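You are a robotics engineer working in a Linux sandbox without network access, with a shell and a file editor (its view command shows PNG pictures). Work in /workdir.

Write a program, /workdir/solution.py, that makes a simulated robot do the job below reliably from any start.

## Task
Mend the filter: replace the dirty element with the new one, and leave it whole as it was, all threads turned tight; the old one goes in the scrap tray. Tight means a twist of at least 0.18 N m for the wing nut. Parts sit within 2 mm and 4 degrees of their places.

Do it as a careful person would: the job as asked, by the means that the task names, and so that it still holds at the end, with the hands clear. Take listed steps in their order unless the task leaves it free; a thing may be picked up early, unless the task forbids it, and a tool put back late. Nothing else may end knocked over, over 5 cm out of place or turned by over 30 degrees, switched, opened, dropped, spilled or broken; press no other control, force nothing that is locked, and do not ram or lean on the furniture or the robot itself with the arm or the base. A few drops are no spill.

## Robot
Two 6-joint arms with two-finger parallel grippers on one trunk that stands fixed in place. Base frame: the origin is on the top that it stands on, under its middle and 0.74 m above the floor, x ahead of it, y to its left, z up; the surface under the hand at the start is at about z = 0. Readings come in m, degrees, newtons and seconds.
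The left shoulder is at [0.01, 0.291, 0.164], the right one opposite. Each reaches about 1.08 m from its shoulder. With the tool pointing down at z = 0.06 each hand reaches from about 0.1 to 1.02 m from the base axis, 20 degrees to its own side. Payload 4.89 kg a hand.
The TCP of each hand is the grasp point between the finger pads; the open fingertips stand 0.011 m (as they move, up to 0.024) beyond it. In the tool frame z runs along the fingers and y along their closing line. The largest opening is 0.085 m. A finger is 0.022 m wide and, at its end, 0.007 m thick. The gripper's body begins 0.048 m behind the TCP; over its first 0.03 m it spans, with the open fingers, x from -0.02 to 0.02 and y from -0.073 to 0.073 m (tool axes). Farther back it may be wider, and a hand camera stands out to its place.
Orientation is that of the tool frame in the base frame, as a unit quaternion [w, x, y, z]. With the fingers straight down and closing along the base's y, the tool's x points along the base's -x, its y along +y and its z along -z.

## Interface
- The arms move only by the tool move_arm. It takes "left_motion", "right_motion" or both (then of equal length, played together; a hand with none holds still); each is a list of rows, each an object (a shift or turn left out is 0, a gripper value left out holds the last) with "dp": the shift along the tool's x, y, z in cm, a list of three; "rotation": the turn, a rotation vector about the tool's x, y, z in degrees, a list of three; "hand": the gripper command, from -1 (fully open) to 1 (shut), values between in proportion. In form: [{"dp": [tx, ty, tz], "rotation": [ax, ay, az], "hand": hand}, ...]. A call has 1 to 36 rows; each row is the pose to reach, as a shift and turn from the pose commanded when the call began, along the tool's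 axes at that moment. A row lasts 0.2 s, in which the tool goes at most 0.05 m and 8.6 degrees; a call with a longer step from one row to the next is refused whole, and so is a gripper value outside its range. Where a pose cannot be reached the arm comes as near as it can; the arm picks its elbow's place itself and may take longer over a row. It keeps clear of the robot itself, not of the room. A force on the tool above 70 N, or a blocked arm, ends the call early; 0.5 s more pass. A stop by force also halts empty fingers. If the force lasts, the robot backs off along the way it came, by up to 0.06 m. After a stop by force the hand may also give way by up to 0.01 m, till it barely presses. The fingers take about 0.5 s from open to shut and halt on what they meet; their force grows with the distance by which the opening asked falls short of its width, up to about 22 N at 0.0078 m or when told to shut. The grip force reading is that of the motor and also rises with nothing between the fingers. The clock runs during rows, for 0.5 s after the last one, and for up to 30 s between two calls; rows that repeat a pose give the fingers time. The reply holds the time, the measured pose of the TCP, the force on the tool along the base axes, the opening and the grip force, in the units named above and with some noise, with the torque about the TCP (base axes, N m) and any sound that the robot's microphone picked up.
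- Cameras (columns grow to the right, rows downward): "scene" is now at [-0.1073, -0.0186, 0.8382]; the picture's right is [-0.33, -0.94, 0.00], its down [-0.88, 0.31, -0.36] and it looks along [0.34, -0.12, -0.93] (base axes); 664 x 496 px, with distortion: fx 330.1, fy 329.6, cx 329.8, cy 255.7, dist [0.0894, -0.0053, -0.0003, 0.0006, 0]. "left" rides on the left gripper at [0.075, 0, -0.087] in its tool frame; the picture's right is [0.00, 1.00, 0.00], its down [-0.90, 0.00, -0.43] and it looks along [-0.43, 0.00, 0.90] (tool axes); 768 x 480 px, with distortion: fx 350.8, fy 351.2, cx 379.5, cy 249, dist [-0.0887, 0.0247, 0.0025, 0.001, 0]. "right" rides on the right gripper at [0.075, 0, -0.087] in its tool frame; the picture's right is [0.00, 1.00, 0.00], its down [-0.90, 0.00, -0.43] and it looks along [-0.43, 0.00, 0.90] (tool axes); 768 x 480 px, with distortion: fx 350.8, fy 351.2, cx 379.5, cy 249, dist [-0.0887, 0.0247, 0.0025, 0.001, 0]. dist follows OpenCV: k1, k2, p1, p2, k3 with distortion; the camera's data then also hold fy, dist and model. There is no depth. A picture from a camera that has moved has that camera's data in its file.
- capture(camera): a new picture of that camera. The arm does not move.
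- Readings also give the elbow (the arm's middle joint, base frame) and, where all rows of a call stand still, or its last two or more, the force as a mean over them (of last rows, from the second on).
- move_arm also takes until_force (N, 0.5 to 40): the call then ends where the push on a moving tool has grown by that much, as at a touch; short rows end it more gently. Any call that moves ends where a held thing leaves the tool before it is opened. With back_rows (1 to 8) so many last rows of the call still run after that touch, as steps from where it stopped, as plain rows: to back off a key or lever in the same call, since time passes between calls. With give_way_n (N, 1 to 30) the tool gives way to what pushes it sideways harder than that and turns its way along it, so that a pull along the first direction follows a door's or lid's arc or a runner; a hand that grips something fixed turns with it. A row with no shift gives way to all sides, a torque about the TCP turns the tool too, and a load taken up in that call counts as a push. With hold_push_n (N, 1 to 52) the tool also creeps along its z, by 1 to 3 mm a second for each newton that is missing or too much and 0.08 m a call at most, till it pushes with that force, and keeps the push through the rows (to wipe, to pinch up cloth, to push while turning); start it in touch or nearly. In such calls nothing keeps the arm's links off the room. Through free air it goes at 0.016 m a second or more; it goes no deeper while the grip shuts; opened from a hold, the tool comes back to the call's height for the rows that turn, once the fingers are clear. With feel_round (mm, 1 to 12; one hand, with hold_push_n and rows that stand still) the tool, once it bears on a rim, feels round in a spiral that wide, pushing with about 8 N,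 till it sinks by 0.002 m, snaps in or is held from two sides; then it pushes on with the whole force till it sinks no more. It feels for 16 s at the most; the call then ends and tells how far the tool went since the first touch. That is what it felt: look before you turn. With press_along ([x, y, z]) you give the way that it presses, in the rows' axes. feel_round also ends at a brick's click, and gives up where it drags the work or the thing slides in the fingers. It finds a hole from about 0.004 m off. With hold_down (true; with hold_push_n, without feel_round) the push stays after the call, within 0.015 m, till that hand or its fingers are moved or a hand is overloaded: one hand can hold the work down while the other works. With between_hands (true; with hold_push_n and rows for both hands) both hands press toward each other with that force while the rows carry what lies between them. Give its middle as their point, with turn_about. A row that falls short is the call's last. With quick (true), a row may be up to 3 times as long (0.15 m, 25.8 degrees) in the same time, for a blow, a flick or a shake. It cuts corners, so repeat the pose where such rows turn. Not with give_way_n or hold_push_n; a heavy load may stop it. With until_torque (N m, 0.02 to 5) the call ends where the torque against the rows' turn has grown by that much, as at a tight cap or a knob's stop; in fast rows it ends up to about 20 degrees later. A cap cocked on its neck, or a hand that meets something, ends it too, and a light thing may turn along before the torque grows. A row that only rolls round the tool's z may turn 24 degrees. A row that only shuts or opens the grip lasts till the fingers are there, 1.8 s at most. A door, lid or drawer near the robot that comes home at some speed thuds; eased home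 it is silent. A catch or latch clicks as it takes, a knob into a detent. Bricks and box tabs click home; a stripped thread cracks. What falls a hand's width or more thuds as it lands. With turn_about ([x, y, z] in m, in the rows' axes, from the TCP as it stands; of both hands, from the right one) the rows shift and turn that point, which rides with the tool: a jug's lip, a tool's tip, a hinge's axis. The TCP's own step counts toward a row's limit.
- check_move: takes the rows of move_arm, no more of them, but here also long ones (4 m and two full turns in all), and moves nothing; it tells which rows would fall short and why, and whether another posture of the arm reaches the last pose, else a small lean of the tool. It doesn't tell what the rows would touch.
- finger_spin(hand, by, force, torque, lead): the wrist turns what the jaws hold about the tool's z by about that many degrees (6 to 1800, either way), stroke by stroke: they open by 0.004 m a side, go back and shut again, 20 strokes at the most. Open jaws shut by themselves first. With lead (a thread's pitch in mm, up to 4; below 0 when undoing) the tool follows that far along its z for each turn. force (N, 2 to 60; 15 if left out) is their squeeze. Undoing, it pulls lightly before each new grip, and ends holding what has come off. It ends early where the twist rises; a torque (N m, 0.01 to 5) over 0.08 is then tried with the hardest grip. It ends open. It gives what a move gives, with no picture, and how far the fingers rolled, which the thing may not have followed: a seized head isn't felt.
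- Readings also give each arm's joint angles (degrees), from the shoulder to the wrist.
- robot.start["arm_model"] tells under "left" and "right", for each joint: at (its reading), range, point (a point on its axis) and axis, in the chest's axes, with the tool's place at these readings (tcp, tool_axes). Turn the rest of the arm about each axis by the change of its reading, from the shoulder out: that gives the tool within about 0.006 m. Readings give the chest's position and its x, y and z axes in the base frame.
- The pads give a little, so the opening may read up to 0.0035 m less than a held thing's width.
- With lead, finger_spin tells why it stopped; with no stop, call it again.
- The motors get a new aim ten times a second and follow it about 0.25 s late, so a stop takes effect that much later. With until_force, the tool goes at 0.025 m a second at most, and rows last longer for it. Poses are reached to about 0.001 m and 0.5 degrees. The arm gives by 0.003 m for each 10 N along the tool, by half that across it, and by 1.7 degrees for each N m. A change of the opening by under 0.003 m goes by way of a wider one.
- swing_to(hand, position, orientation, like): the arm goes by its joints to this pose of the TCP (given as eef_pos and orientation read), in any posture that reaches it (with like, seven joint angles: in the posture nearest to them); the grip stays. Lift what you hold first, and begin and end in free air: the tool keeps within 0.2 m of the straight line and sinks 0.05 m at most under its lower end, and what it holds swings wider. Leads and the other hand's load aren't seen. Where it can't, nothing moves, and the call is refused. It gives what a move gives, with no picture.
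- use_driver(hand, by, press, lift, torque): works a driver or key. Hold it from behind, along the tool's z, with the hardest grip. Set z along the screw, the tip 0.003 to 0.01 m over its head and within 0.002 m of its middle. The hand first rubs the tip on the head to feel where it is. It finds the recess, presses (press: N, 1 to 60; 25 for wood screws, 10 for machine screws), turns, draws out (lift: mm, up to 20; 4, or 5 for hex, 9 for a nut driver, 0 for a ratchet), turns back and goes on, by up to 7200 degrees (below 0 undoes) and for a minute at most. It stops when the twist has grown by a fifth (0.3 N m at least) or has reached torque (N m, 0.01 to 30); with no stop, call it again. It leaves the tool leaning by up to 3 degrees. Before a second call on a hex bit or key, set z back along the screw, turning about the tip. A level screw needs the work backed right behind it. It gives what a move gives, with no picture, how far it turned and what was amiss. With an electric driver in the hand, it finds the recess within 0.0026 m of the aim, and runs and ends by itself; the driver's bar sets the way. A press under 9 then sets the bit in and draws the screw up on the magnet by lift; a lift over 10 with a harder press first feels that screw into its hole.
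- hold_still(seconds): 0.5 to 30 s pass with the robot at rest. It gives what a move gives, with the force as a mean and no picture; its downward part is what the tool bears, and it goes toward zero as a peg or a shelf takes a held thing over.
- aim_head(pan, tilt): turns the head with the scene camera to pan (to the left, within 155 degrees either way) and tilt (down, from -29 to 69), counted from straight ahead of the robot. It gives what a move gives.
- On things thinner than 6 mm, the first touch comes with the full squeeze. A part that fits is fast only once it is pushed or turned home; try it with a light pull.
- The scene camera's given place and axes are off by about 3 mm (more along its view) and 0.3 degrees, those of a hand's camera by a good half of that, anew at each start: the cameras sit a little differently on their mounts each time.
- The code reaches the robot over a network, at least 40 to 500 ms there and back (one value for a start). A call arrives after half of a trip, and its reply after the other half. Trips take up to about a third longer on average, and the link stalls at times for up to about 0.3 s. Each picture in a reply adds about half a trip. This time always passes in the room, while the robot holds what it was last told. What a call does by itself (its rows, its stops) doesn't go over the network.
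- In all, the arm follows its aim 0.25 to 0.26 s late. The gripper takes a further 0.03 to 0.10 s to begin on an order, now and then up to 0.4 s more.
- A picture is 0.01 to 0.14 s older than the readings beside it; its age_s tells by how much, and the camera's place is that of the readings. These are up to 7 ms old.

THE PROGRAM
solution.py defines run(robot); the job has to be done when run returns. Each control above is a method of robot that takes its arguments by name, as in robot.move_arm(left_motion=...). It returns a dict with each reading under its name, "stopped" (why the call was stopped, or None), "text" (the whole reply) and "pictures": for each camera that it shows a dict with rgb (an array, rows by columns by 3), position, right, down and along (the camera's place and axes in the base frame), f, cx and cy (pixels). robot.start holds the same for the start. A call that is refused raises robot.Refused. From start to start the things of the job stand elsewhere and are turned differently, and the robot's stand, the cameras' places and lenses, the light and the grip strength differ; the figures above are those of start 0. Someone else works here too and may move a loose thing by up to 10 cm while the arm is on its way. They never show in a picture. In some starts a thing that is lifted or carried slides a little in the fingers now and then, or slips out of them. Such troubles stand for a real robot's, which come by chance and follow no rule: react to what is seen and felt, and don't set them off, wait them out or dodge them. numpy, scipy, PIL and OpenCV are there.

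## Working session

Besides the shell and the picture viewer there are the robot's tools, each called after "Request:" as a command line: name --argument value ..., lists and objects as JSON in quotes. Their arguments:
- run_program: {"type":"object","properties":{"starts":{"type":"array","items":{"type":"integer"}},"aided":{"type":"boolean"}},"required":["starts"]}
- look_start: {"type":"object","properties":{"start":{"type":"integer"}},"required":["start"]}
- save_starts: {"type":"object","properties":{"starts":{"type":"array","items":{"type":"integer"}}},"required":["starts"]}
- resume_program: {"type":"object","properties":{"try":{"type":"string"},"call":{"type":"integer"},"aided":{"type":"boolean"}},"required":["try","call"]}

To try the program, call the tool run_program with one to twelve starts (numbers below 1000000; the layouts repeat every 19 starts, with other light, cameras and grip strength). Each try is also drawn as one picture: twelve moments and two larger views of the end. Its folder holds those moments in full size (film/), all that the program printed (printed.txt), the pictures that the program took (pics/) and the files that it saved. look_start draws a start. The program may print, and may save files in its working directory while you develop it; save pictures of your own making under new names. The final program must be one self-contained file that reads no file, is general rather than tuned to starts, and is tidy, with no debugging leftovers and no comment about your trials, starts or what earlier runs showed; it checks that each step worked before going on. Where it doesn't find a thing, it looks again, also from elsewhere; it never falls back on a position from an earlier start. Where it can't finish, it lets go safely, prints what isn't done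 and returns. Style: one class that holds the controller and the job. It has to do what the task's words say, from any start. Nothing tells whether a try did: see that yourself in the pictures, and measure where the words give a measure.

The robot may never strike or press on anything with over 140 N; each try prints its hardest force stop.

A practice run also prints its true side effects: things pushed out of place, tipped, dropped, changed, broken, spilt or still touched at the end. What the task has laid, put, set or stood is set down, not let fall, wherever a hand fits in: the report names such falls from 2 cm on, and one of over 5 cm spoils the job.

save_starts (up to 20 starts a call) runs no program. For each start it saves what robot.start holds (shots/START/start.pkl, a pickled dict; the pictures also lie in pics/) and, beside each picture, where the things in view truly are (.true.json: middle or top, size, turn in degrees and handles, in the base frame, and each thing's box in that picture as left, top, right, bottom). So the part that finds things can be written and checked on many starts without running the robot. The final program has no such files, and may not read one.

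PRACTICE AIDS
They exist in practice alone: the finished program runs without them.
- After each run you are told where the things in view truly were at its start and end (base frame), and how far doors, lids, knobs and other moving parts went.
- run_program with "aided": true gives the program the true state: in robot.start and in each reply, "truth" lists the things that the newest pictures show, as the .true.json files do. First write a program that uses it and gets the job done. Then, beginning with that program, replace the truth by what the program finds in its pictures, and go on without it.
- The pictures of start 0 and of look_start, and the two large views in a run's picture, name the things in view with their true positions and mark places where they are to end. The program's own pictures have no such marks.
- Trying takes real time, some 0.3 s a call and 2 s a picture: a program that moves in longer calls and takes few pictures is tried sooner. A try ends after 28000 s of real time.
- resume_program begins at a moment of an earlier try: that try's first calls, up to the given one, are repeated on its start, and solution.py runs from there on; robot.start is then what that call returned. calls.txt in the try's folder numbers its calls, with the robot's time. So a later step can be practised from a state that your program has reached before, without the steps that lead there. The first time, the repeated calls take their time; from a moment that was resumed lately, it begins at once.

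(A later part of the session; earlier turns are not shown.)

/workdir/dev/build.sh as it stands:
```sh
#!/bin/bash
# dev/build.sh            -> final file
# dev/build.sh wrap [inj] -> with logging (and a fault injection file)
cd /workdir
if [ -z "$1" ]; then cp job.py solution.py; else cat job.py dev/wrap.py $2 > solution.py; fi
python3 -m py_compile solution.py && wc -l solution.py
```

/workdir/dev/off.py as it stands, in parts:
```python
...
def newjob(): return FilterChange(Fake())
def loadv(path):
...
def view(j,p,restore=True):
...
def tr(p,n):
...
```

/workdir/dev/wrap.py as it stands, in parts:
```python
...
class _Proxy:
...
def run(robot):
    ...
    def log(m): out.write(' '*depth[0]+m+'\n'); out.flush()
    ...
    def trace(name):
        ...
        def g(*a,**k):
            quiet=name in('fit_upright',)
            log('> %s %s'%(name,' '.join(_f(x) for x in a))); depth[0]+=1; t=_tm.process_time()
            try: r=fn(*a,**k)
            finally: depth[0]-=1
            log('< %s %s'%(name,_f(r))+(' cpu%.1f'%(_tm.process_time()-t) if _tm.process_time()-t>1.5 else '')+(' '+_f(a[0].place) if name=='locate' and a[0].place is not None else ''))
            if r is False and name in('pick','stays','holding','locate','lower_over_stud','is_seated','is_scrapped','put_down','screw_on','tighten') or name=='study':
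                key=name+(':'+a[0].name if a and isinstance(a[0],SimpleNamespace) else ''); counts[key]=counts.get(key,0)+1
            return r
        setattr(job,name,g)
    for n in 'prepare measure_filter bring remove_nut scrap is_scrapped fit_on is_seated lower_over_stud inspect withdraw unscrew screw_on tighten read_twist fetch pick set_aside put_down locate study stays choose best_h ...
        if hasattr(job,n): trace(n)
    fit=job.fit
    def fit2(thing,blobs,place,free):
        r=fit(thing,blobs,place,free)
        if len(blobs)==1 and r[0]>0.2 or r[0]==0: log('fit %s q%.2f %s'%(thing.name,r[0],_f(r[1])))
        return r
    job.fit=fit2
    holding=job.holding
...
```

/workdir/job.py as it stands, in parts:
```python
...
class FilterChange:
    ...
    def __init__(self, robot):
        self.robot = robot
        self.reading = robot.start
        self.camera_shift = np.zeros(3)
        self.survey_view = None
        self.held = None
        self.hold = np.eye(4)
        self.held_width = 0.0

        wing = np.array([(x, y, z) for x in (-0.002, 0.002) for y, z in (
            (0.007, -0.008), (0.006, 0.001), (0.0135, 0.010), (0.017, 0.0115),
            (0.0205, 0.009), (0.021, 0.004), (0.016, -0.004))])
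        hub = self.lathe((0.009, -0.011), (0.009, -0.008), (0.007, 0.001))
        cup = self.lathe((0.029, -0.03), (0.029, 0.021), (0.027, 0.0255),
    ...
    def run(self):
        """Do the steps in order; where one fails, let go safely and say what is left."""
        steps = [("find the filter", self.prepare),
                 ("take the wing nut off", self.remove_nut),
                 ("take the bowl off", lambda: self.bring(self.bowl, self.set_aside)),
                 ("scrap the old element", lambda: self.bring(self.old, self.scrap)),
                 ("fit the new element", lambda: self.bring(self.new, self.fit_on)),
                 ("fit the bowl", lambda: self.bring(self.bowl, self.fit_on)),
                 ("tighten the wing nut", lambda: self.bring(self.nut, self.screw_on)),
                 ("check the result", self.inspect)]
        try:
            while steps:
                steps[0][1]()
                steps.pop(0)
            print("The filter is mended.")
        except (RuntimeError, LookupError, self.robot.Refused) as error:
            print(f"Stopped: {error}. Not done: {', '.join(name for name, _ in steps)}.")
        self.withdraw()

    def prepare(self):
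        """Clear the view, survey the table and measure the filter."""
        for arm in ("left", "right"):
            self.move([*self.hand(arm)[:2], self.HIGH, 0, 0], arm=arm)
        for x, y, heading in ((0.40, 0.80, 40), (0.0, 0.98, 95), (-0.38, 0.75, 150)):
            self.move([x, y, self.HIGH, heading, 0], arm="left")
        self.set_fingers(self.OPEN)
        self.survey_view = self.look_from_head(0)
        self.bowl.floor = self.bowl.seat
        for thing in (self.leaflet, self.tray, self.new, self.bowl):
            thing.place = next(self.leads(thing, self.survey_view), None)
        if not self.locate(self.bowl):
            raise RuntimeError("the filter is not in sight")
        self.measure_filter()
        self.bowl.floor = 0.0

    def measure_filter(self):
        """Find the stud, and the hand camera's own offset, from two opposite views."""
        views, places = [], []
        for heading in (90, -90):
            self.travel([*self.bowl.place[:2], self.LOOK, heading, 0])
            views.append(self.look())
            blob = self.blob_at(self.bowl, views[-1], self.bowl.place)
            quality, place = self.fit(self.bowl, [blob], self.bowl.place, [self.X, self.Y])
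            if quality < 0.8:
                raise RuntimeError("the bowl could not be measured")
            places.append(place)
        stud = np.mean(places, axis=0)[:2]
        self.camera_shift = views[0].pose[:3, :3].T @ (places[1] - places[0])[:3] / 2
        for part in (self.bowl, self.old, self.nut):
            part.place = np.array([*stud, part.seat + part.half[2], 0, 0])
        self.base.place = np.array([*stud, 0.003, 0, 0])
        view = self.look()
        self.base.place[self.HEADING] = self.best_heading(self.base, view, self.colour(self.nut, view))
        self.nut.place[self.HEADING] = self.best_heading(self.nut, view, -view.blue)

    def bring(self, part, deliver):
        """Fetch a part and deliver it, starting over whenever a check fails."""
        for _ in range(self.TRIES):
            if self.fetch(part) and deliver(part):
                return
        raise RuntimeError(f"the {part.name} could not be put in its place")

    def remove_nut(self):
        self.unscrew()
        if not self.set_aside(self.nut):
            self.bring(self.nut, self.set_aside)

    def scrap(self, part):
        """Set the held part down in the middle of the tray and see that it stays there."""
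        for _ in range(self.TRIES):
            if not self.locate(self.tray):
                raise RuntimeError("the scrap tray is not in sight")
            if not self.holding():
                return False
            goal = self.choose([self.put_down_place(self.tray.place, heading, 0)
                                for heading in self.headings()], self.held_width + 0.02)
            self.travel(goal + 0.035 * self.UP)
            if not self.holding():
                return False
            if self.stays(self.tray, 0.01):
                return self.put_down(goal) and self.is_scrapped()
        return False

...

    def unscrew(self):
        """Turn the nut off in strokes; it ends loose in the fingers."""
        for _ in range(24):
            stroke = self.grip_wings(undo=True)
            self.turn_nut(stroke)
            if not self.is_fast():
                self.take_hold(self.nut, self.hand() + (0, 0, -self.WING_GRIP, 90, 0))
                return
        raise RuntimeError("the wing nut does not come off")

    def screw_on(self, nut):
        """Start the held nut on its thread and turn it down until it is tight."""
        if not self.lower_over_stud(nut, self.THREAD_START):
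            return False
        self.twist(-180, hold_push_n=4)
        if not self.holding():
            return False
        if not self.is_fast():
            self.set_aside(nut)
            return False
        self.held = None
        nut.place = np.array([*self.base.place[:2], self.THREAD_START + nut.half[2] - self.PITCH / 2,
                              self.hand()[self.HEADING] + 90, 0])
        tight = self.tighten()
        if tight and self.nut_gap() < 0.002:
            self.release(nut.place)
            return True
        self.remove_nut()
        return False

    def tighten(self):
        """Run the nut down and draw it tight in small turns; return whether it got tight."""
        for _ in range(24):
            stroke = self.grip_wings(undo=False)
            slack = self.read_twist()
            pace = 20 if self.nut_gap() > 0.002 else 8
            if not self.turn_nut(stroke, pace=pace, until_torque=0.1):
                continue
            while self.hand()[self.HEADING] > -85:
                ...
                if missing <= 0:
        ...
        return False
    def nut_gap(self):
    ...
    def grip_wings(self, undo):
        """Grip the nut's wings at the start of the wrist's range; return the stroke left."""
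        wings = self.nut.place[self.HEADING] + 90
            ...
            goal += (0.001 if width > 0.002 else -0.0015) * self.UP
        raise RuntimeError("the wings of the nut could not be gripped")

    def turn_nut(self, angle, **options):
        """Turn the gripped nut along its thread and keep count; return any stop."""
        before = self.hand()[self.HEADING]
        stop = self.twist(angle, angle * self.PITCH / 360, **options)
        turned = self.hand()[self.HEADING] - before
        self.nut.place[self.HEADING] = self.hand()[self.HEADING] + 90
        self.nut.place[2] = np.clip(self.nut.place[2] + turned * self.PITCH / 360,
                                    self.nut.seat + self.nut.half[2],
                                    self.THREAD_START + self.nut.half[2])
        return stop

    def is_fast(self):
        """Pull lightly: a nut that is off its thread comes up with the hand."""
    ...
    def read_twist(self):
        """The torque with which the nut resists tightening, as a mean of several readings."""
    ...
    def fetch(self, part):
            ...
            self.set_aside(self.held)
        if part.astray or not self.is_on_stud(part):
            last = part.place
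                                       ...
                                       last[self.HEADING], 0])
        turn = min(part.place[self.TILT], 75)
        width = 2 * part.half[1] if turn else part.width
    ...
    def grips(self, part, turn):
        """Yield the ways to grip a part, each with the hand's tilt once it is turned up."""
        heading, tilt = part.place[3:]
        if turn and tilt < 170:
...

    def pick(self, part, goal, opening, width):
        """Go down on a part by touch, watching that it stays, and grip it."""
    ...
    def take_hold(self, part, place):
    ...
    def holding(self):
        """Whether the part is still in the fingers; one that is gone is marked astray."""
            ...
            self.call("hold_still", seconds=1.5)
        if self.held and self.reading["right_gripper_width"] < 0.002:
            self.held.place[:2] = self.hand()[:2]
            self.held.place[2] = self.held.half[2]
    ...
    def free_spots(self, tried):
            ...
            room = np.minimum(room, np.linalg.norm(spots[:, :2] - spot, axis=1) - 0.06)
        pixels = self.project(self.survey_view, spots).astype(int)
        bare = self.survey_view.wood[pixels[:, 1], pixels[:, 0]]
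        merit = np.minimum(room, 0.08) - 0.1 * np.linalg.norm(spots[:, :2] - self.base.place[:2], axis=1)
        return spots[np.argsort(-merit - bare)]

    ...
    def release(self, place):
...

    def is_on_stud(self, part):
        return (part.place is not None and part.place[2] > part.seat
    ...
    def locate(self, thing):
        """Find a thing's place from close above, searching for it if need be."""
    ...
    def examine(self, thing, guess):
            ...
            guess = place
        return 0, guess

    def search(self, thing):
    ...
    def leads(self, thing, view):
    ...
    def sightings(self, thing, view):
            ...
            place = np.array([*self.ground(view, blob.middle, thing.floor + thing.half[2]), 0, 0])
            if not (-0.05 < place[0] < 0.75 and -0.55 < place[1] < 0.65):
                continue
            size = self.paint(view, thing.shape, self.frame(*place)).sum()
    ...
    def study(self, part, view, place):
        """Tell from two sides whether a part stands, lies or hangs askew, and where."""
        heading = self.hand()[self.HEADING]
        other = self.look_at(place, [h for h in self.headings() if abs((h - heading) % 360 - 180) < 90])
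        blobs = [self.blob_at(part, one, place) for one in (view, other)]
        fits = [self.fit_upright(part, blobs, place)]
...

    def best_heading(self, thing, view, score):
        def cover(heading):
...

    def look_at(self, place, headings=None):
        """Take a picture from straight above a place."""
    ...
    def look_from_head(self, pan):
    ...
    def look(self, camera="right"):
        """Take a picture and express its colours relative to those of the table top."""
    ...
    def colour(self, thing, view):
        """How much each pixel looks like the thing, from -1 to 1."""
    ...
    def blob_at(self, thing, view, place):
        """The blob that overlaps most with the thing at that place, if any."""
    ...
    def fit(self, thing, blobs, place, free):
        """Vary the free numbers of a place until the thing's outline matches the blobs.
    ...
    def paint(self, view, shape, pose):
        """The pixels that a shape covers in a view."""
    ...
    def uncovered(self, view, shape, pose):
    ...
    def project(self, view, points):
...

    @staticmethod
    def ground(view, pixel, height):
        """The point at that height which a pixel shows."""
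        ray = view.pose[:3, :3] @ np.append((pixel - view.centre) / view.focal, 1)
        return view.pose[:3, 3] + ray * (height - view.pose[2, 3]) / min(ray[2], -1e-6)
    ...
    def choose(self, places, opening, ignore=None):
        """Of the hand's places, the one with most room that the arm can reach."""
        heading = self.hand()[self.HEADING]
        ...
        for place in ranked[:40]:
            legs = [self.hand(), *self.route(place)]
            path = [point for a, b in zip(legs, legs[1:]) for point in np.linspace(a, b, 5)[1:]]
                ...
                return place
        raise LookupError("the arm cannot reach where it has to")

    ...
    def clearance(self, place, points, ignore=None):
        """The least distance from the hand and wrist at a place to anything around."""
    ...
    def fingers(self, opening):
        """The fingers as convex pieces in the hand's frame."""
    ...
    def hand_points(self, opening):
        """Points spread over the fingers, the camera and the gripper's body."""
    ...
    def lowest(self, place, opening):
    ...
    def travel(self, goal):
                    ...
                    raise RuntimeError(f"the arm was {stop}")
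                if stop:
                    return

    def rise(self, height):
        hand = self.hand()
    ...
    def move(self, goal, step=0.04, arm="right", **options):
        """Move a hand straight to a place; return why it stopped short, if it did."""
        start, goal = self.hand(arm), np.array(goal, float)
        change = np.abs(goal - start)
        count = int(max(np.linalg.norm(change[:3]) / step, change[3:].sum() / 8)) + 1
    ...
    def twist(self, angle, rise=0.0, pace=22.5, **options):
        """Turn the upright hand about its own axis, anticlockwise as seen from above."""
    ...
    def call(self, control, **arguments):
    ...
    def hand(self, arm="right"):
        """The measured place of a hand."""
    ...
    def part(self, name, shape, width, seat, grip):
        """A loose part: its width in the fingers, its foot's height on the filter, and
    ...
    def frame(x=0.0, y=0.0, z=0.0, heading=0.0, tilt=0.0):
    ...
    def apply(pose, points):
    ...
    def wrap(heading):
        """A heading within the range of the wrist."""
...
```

```bash
cd /workdir && sed -n 14,75p runs/010_start3/log.txt | cut -c1-150; for s in 0 3 9 12; do awk '/> unscrew/,/< unscrew/' runs/010_start$s/log.txt | grep -c "until_force': 3"; done; grep -h "< measure_filter" -B6 runs/010_start*/log.txt | grep "fit bowl"
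```

```text
 fit scrap tray q0.99 [0.2283 -0.0318 0.0125 -73 0]
 fit scrap tray q0.77 [0.2310 -0.0338 0.0125 3 0]
 fit scrap tray q0.99 [0.2282 -0.0315 0.0125 107 0]
 fit new element q0.95 [0.2203 0.2642 0.0225 0 0]
 fit bowl q0.45 [0.0795 -0.2725 0.0600 0 0]
 fit bowl q0.46 [0.1159 0.5839 0.0600 0 0]
 fit bowl q0.99 [0.2378 0.1063 0.0600 0 0]
 > locate bowl
  > choose <20> 0.085
  < choose [0.2378 0.1063 0.1450 0 0]
  . #11 move t21.9 [0.5206 -0.3201 0.1449 -0 0] w0.0853 f0 F[0.3, -0.1, 0.4] Tz0.01   
  . #12 move t25.4 [0.2376 0.1056 0.1436 0 -0] w0.0853 f0 F[-0.4, 0.7, -0.1] Tz0.01   
  PIC 2 right new[0.217, 0.259, 0.023] y114 t0; filter[0.235, 0.1, 0.06] y-90 t0; wing[0.235, 0.1, 0.101] y-90 t0; scrap[0.224, -0.038, 0.013] y-74 t0
  fit bowl q0.99 [0.2347 0.0974 0.0600 0 0]
 < locate True [0.2347 0.0974 0.0600 0 0]
 > measure_filter 
  . #14 move t29.3 [0.2330 0.0982 0.1458 90 0] w0.0853 f0 F[-0.1, -0.1, -0.8] Tz0.05   
  PIC 3 right new[0.217, 0.259, 0.023] y114 t0; filter[0.235, 0.1, 0.06] y-90 t0; wing[0.235, 0.1, 0.101] y-90 t0; scrap[0.224, -0.038, 0.013] y-74 t0
  fit bowl q0.98 [0.2376 0.0978 0.0600 0 0]
  . #16 move t33.2 [0.2340 0.0981 0.1460 -4 0] w0.0853 f0 F[-0.1, 0.7, 0.4] Tz0.00   
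  . #17 move t36.4 [0.2362 0.0983 0.1440 -90 0] w0.0853 f0 F[0.1, 0.6, -0.4] Tz0.03   
  PIC 4 right new[0.217, 0.259, 0.023] y114 t0; filter[0.235, 0.1, 0.06] y-90 t0; wing[0.235, 0.1, 0.101] y-90 t0; scrap[0.224, -0.038, 0.013] y-74 t0
  fit bowl q0.99 [0.2351 0.0995 0.0600 0 0]
  PIC 5 right new[0.217, 0.259, 0.023] y114 t0; filter[0.235, 0.1, 0.06] y-90 t0; wing[0.235, 0.1, 0.101] y-90 t0; scrap[0.224, -0.038, 0.013] y-74 t0
  > best_heading filter base <obj> <arr>
  < best_heading 0
  > best_heading wing nut <obj> <arr>
  < best_heading 0
 < measure_filter None
< prepare None
> remove_nut 
 > unscrew 
  . #20 move t38.7 [0.2362 0.0984 0.1440 -90 0] w0.0553 f0 F[0.1, 0.0, -0.4] Tz0.00   
  . #21 move t42.2 [0.2348 0.0976 0.1444 4 0] w0.0553 f0 F[0.5, 0.5, -0.4] Tz0.00   
  . #22 move t45.4 [0.2372 0.0987 0.1445 90 -0] w0.0553 f0 F[-0.3, -0.3, 0.0] Tz0.02   
  . #23 move t46.5 [0.2356 0.0989 0.1430 90 0] w0.0553 f0 F[0.2, -0.4, -0.7] Tz0.00   
  . #24 move t48.7 [0.2378 0.0977 0.1276 90 0] w0.0553 f0 F[0.1, 0.3, 0.3] Tz-0.01 {'until_force': 5}  
  . #25 move t49.9 [0.2351 0.0986 0.1276 90 -0] w0.0553 f0 F[0.2, -0.6, 0.4] Tz0.04   
  . #26 move t51.1 [0.2369 0.0987 0.1276 90 0] w0.0553 f0 F[0.3, 0.2, 0.5] Tz-0.05   
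  . #27 move t52.5 [0.2351 0.0986 0.1274 90 0] w0.0040 f24 F[-2.4, 0.2, 1.4] Tz-0.05   
  . #28 move t53.6 [0.2360 0.0989 0.1275 130 -0] w0.0040 f24 F[-3.1, 3.8, 0.1] Tz-0.01   
  . #29 move t54.9 [0.2361 0.0989 0.1275 130 -0] w0.0040 f24 F[-0.5, 0.6, 0.0] Tz0.05 {'until_force': 3} stopped in row 2 (right hand): the force on t
  . #30 move t56.3 [0.2360 0.0988 0.1275 130 0] w0.0554 f0 F[0.3, 0.6, 0.5] Tz0.01   
  . #31 move t58.8 [0.2361 0.0986 0.1263 -50 0] w0.0554 f0 F[0.2, -0.1, 0.5] Tz0.03   
  . #32 move t59.9 [0.2372 0.0989 0.1276 -49 0] w0.0554 f0 F[0.1, -0.3, 1.0] Tz-0.02   
  . #33 move t61.1 [0.2372 0.0989 0.1275 -49 0] w0.0554 f0 F[-0.4, 0.8, 0.7] Tz0.00   
  . #34 move t62.5 [0.2362 0.0990 0.1276 -49 -0] w0.0040 f24 F[-1.1, 0.0, 0.2] Tz0.01   
  . #35 move t64.9 [0.2341 0.1011 0.1282 130 -0] w0.0040 f24 F[-6.3, 6.7, -1.1] Tz-0.03   
  . #36 move t66.4 [0.2341 0.1011 0.1282 130 -0] w0.0040 f23 F[-3.1, 3.7, -1.2] Tz0.00 {'until_force': 3} stopped in row 4 (right hand): the force on 
  . #37 move t68.2 [0.2340 0.1011 0.1281 130 -0] w0.0551 f0 F[-0.3, -0.4, 0.5] Tz-0.01   
  . #38 move t70.8 [0.2363 0.0986 0.1298 -50 -0] w0.0551 f0 F[-0.4, 0.4, 0.4] Tz-0.01   
  . #39 move t72.0 [0.2358 0.0982 0.1273 -50 0] w0.0551 f0 F[-0.2, 0.1, 0.2] Tz0.01   
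  . #40 move t73.2 [0.2368 0.0992 0.1283 -50 -0] w0.0551 f0 F[-0.2, 0.0, 0.2] Tz0.00   
  . #41 move t74.9 [0.2361 0.0990 0.1281 -50 -0] w0.0040 f24 F[-1.9, -2.0, -0.1] Tz0.01   
  . #42 move t77.4 [0.2340 0.1012 0.1289 130 -0] w0.0040 f23 F[-6.4, 5.9, 0.9] Tz-0.04   
  . #43 move t78.7 [0.2340 0.1011 0.1289 131 -0] w0.0040 f24 F[-2.7, 3.5, 0.4] Tz0.00 {'until_force': 3} stopped in row 2 (right hand): the force on t
  . #44 move t80.5 [0.2340 0.1011 0.1289 131 -0] w0.0559 f0 F[0.2, -0.5, 0.7] Tz-0.02   
  . #45 move t83.1 [0.2369 0.0993 0.1283 -51 -0] w0.0559 f0 F[-0.5, -0.4, 0.5] Tz0.00   
  . #46 move t84.2 [0.2368 0.0991 0.1281 -49 -0] w0.0559 f0 F[-0.1, -0.2, 0.6] Tz0.01   
  . #47 move t85.6 [0.2363 0.0987 0.1281 -49 -0] w0.0042 f24 F[-2.6, -2.5, 0.3] Tz0.06   
  . #48 move t88.0 [0.2339 0.1011 0.1287 130 -1] w0.0042 f24 F[-7.3, 9.8, 0.1] Tz-0.04   
  . #49 move t89.1 [0.2338 0.1011 0.1287 130 -1] w0.0042 f24 F[-0.8, 0.1, 0.0] Tz0.02 {'until_force': 3} stopped in row 2 (right hand): the force on t
13
13
13
14
  fit bowl q0.99 [0.1843 0.0000 0.0600 0 0]
  fit bowl q1.00 [0.1362 -0.0025 0.0600 0 0]
  fit bowl q0.99 [0.2351 0.0995 0.0600 0 0]
  fit bowl q0.96 [0.2346 -0.0022 0.0600 0 0]
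```

```bash
cd /workdir && tail -22 runs/010_start3/log.txt | cut -c1-200
```

```text
    . #198 move t299.4 [0.3019 0.0033 0.1461 0 0] w0.0851 f0 F[1.0, 0.3, -0.6] Tz-0.01   
    PIC 25 right new[0.217, 0.259, 0.023] y114 t0; filter[0.235, 0.1, 0.06] y-90 t0; wing[0.235, 0.1, 0.109] y-52 t0; scrap[0.224, -0.038, 0.013] y-74 t0;
    fit wing nut q0.00 [0.4351 0.2558 0.0112 -60 0]
    fit wing nut q0.00 [0.4351 0.2558 0.0112 0 0]
    fit wing nut q0.36 [0.4274 0.2523 0.0112 54 0]
    > choose <20> 0.085
    < choose [0.4274 0.2523 0.1450 0 0]
    . #201 move t302.8 [0.4254 0.2541 0.1467 0 -0] w0.0851 f0 F[-0.4, 0.1, -0.2] Tz-0.01   
    . #202 move t303.9 [0.4285 0.2514 0.1456 0 -0] w0.0851 f0 F[0.9, -1.3, 0.0] Tz-0.01   
    PIC 26 right new[0.217, 0.259, 0.023] y114 t0; filter[0.235, 0.1, 0.06] y-90 t0; wing[0.235, 0.1, 0.109] y-52 t0; scrap[0.224, -0.038, 0.013] y-74 t0;
    fit wing nut q0.58 [0.7377 0.3557 0.0112 36 0]
    fit wing nut q0.55 [0.7420 0.3566 0.0112 7 0]
    fit wing nut q0.64 [0.7403 0.3560 0.0112 56 0]
    > choose <20> 0.085
    < choose [0.5849 -0.1282 0.1450 90 0]
    . #205 move t307.3 [0.4304 0.2504 0.3028 0 -0] w0.0851 f0 F[0.6, -0.5, -0.6] Tz0.03   
    . #206 move t310.7 [0.5843 -0.1291 0.3074 90 -0] w0.0851 f0 F[-0.1, 0.0, 0.2] Tz0.01   
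    . #207 move t312.7 [0.5886 -0.1259 0.2168 90 -0] w0.0851 f0 F[-0.9, 0.0, 5.1] Tz0.01  stopped in row 6 (right hand): the force on the tool passed its limit at 77 N (the readings are from after the
> withdraw 
 . #208 move t314.7 [0.5870 -0.1265 0.4016 90 -0] w0.0851 f0 F[-0.8, -0.9, -0.5] Tz0.00   
< withdraw None
COUNTS {'LOST:wing nut': 2, 'locate:wing nut': 1}
```

View /workdir/runs/010_start3/film.png

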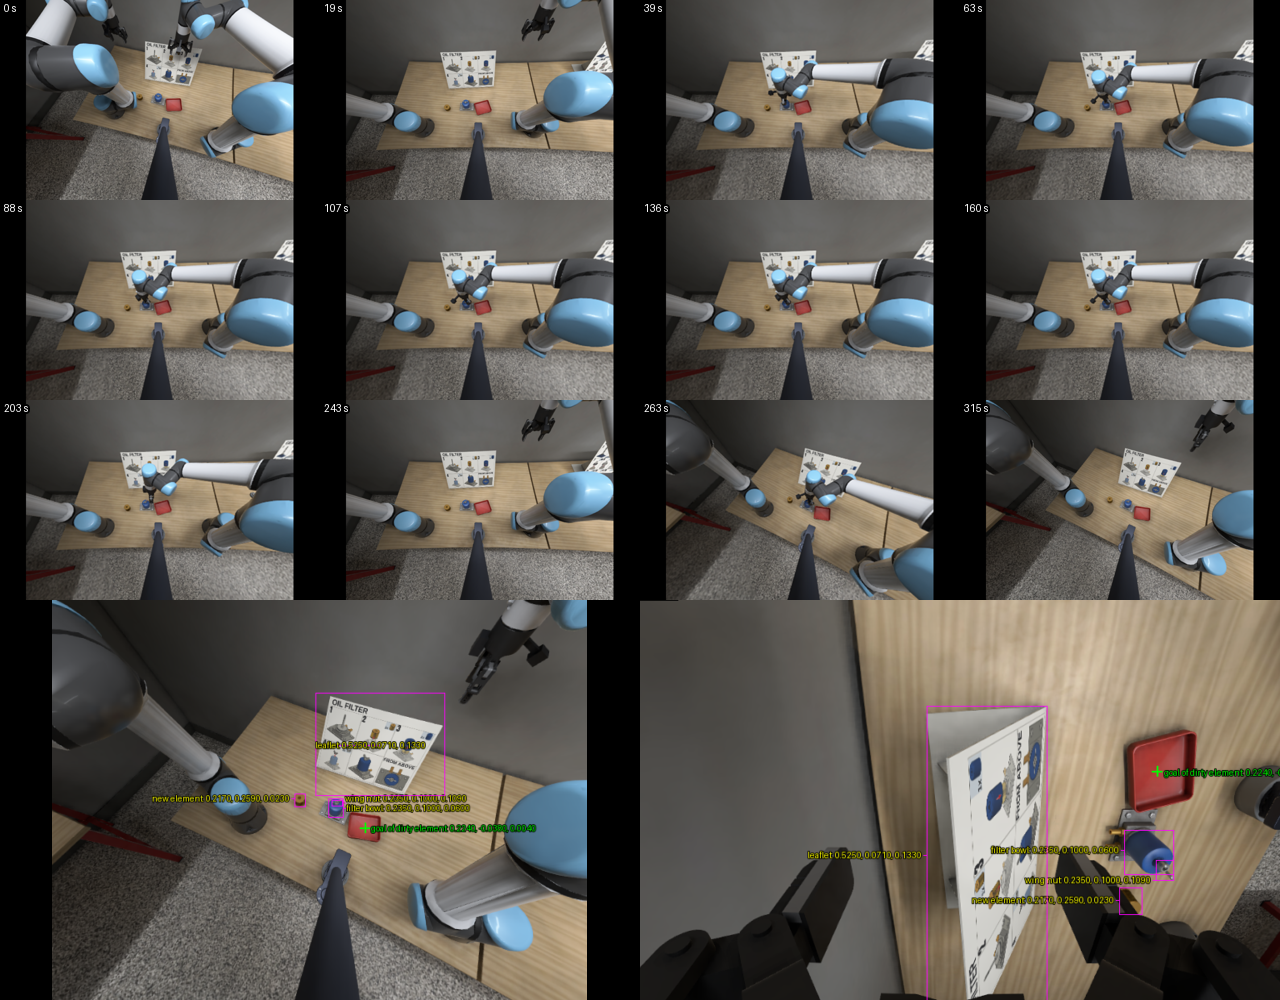

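```bash
cd /workdir && grep -n "PIC" runs/010_start0/log.txt | cut -c1-30 | tail -8; cat > dev/t4.py <<'EOF'
from off import *
ims=[]
fs=['runs/010_start3/v%03d.pkl'%i for i in (4,5,6,19)]+['runs/010_start0/v%03d.pkl'%i for i in (20,27)]+['runs/010_start12/v%03d.pkl'%i for i in (16,23)]
for f in fs:
    j=newjob(); p=loadv(f); v=view(j,p); o=tr(p,'filter bowl'); n=tr(p,'wing nut')
    c=np.array(o['centre']); pl=np.array([*c,0,0.])
    print(f,c,n and n['centre'],j.fit(j.bowl,[j.blob_at(j.bowl,v,pl)],pl,[0,1]) if 0 else '')
    u=j.project(v,(c+(0,0,.03))[None])[0]; a=cv2.getRectSubPix(v.bgr,(200,200),(float(u[0]),float(u[1])))
    b=cv2.getRectSubPix(cv2.applyColorMap(np.uint8(np.clip(v.blue,0,1)*255),cv2.COLORMAP_JET),(200,200),(float(u[0]),float(u[1])))
    ims.append(np.vstack([a,b]))
cv2.imwrite('tmp/a.png',np.hstack(ims))
EOF
python3 dev/t4.py
```

```text
353:    PIC 20 right new[0.185
375:   PIC 21 right new[0.185,
386:   PIC 22 right new[0.185,
400:    PIC 23 right new[0.185
407:    PIC 24 right new[0.185
622:   PIC 25 right new[0.185,
631:   PIC 26 right new[0.185,
641:  PIC 27 right new[0.185, 
runs/010_start3/v004.pkl [0.235 0.1   0.06 ] [0.235, 0.1, 0.101] 
runs/010_start3/v005.pkl [0.235 0.1   0.06 ] [0.235, 0.1, 0.101] 
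runs/010_start3/v006.pkl [0.235 0.1   0.06 ] [0.235, 0.1, 0.109] 
runs/010_start3/v019.pkl [0.235 0.1   0.06 ] [0.235, 0.1, 0.109] 
runs/010_start0/v020.pkl [0.159 0.2   0.03 ] [0.241, 0.14, 0.011] 
runs/010_start0/v027.pkl [0.186 0.    0.06 ] [0.185, 0.0, 0.101] 
runs/010_start12/v016.pkl [ 0.24 -0.16  0.03] [0.2, 0.139, 0.011] 
runs/010_start12/v023.pkl [0.135 0.    0.06 ] [0.135, 0.0, 0.101] 
```

View /workdir/tmp/a.png

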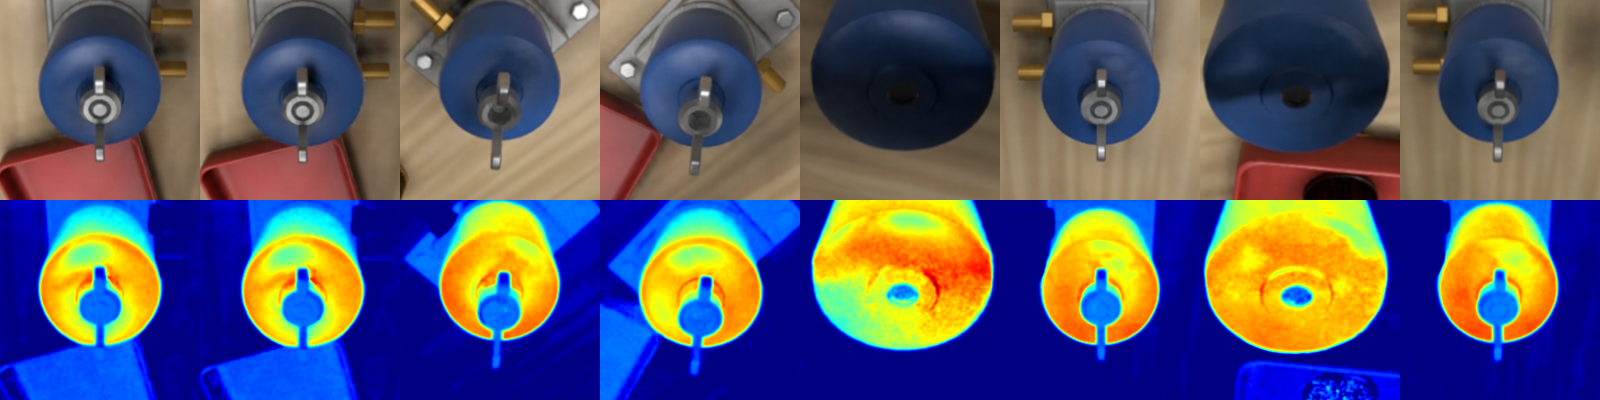

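```bash
cd /workdir && python3 - <<'EOF'
s=open('job.py').read()
def rep(a,b,n=1):
    global s
    assert s.count(a)==n,(a,s.count(a))
    s=s.replace(a,b)
def between(a,b,new):
    global s
    i=s.index(a); k=s.index(b,i)
    s=s[:i]+new+s[k:]
rep('("take the wing nut off", self.remove_nut)','("take the wing nut off", lambda: self.bring(self.nut, self.set_aside))')
between('    def remove_nut(self):','    def scrap(self','')
rep('''        self.survey_view = None
''','''        self.table = None
''')
between('        self.survey_view = self.look_from_head(0)','    def measure_filter','''        survey = self.look_from_head(0)
        self.bowl.floor = self.bowl.seat
        for thing in (self.leaflet, self.tray, self.new, self.bowl):
            thing.place = next(self.leads(thing, survey), None)
        if not self.locate(self.bowl):
            raise RuntimeError("the filter is not in sight")
        self.measure_filter()
        self.bowl.floor = 0.0
        for thing in self.parts + [self.tray, self.base]:
            if thing.place is not None:
                survey.wood |= ~self.uncovered(survey, thing.shape, self.frame(*thing.place))
        self.table = survey

''')
between('        view = self.look()\n        self.base.place[self.HEADING]','    def bring(','''        self.base.place = self.best_heading(self.base, self.base.place, self.look(),
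                                            lambda view: self.colour(self.nut, view))[1]

''')
between('    def unscrew(self):','    def screw_on','''    def sees_nut_on_stud(self):
        """Whether the nut shows against the bowl; if so, note how its wings stand."""
        nut = self.nut
        height = self.THREAD_START + nut.half[2] if nut.astray else nut.place[2]
        place = np.array([*self.base.place[:2], height, 0, 0])
        cover, place = self.best_heading(nut, place, self.look_at(place), lambda view: view.blue < 0.3)
        if cover > 0.65:
            nut.place, nut.astray = place, False
        return cover > 0.65

    def unscrew(self):
        """Turn the nut off in strokes; return whether it ends loose in the fingers."""
        for _ in range(24):
            stroke = self.grip_wings(undo=True)
            if not stroke:
                break
            self.turn_nut(stroke)
            if not self.is_fast():
                self.take_hold(self.nut, self.hand() + (0, 0, -self.WING_GRIP, 90, 0))
                return True
        return False

''')
rep('''        tight = self.tighten()
        if tight and self.nut_gap() < 0.002:
            self.release(nut.place)
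            return True
        self.remove_nut()
        return False
''','''        tight = self.tighten()
        self.release(nut.place)
        return tight and self.nut_gap() < 0.002
''')
rep('''            slack = self.read_twist()
''','''            if not stroke:
                break
            slack = self.read_twist()
''')
rep('''        raise RuntimeError("the wings of the nut could not be gripped")
''','''        return 0
''')
rep('''wrist's range; return the stroke left."""''','''wrist's range; return the stroke ahead."""''')
between('        before = self.hand()[self.HEADING]\n','        self.nut.place[2] = np.clip','''        before = self.hand()
        stop = self.twist(angle, angle * self.PITCH / 360, **options)
        turned = (self.hand() - before)[self.HEADING]
        if abs(turned) > 170:       # half a turn swings the hand to the far side of the stud
            axis = (before + self.hand())[:2] / 2
            self.nut.place[:2] = self.base.place[:2] = (self.base.place[:2] + axis) / 2
        self.nut.place[self.HEADING] = self.hand()[self.HEADING] + 90
''')
between('        if part.astray or not self.is_on_stud(part):','        turn = min(','''        if part is self.nut and (part.astray or self.is_on_stud(part)):
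            if self.sees_nut_on_stud():
                return self.unscrew()
            part.astray = True
        if (part.astray or not self.is_on_stud(part)) and not self.locate(part):
            raise RuntimeError(f"the {part.name} is not in sight")
''')
rep('''        if self.held and self.reading["right_gripper_width"] < 0.002:
''','''        thinnest = 0.002 if self.held is self.nut else 0.015
        if self.held and self.reading["right_gripper_width"] < thinnest:
''')
between('        pixels = self.project(self.survey_view','        merit =','')
rep('np.argsort(-merit - bare)]','np.argsort(-merit - [self.is_table(spot) for spot in spots])]')
rep('''    def is_on_stud(self, part):''','''    def is_table(self, place):
        """Whether the survey showed table top at a place, or only things of the job."""
        if self.table is None:
            return bool(-0.05 < place[0] < 0.75 and -0.55 < place[1] < 0.65)
        u, v = self.project(self.table, [[*place[:2], 0.0]])[0].astype(int).clip(0)
        return np.count_nonzero(self.table.wood[v - 4:v + 5, u - 4:u + 5]) > 50

    def is_on_stud(self, part):''')
rep('''            if not (-0.05 < place[0] < 0.75 and -0.55 < place[1] < 0.65):
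''','''            if not self.is_table(place):
''')
between('    def best_heading(','    def look_at(','''    def best_heading(self, thing, place, view, score):
        """Turn a place until the thing covers the highest mean score; return both."""
        score = score(view)
        places = [np.array([*place[:3], heading, 0]) for heading in range(0, 180, 3)]
        return max(((score[self.paint(view, thing.shape, self.frame(*place)) > 0].mean(), place)
                    for place in places), key=lambda one: one[0])

''')
rep('''        heading = self.hand()[self.HEADING]
        other = self.look_at(place, [h for h in self.headings() if abs((h - heading) % 360 - 180) < 90])
''','''        opposite = self.hand()[self.HEADING] + 180
        headings = sorted(self.headings(), key=lambda heading: -np.cos(np.radians(heading - opposite)))
        other = self.look_at(place, headings[:-6])
''')
between('        """Of the hand\'s places, the one','            legs = [','''        """The first of the hand's places with most room that the arm can reach."""
        points = self.hand_points(opening)
        rooms = np.minimum([self.clearance(place, points, ignore) for place in places], self.ROOM)
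        ranked = np.argsort(-np.round(rooms / 0.002), kind="stable")
        for place in [places[index] for index in ranked[:40] if rooms[index] > -0.003]:
''')
rep('raise LookupError("the arm cannot reach where it has to")','raise LookupError("the hand has no room to reach in")')
rep('''    @staticmethod
    def headings():
        return list(range(-90, 196, 15))
''','''    def headings(self):
        """The headings that the wrist can take, nearest first."""
        now = self.hand()[self.HEADING]
        return sorted(range(-90, 196, 15), key=lambda heading: abs(heading - now))
''')
between('        heading, tilt = part.place[3:]','    def pick(','''        facing, tilt = part.place[3:]
        if tilt == 180 or not (turn or part is self.nut):
            ways = [(heading, side) for heading in self.headings() for side in (1, -1)]
        else:
            across = 0 if turn else 90
            ways = [(self.wrap(facing + across), 1), (self.wrap(facing + across + 180), -1)]
        middle = self.apply(self.frame(*part.place), (0, 0, part.grip))
        for lean in (0, 15, -15, 30, -30, 45, 60) if turn else (0,):
            for heading, side in ways:
                if -30 <= lean - side * turn <= 60:
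                    grip = np.array([*middle, heading, lean])
                    grip[:3] = self.apply(self.frame(*grip), (0, 0, 0.004))
                    grip[2] += max(0, 0.002 - self.lowest(grip, part.width))
                    yield grip, lean - side * turn

''')
rep('''            if stop:
                return stop
        return None
''','''            if stop and "left the tool" in stop and self.holding() == loaded:
                return self.move(goal, step, arm, **options)
            if stop:
                return stop
        return None
''')
rep('''        start, goal = self.hand(arm), np.array(goal, float)
        change =''','''        start, goal, loaded = self.hand(arm), np.array(goal, float), bool(self.held)
        change =''')
rep('''        if not self.is_fast():
                self.take_hold''','''        if not self.is_fast():
                self.take_hold''')
open('job.py','w').write(s)
w=open('dev/wrap.py').read()
w=w.replace("bring remove_nut scrap","bring sees_nut_on_stud scrap").replace("study stays choose best_heading","study stays best_heading examine")
w=w.replace("            try: r=fn(*a,**k)\n","            try: r=fn(*a,**k)\n            except Exception as e: log('! %s %r'%(name,e)); raise\n")
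open('dev/wrap.py','w').write(w)
EOF
cat > dev/inj_slip.py <<'EOF'


def inject(job,px,log,P=0.12,MAXN=4):
    rng=np.random.default_rng(int(abs(px.start['right_eef_pos'][0])*1e4)+SEED); call=job.call; n=[0]
    def call2(control,**kw):
        rows=kw.get('right_motion')
        if control=='move_arm' and job.held and rows and len(rows)>1 and 'dp' in rows[-1] and 'hold_push_n' not in kw and np.linalg.norm(rows[-1]['dp'])>2 and job.reading['right_gripper_width']>0.002 and n[0]<MAXN and rng.random()<(P*0.4 if 'until_force' in kw else P*1.5):
            n[0]+=1; k=int(rng.integers(0,len(rows)-1)); w=min(job.reading['right_gripper_width']+0.014,0.085)
            rows=[dict(r) for r in rows]; rows[k]['hand']=1-2*w/0.085
            rows=(rows+[dict(rows[-1])]*3)[:k+3]; rows=[dict(r) for r in rows]+[dict(rows[-1],hand=1.0) for _ in range(3)]
            log('INJECT slip %s row %d'%(job.held.name,k)); print('inj',job.held.name,end='; ')
            call(control,right_motion=rows[:36]); job.reading['stopped']='stopped: the held thing left the tool'
            return job.reading['stopped']
        return call(control,**kw)
    job.call=call2
SEED=0
EOF
dev/build.sh wrap dev/inj_slip.py
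```

```text
1026 solution.py
```

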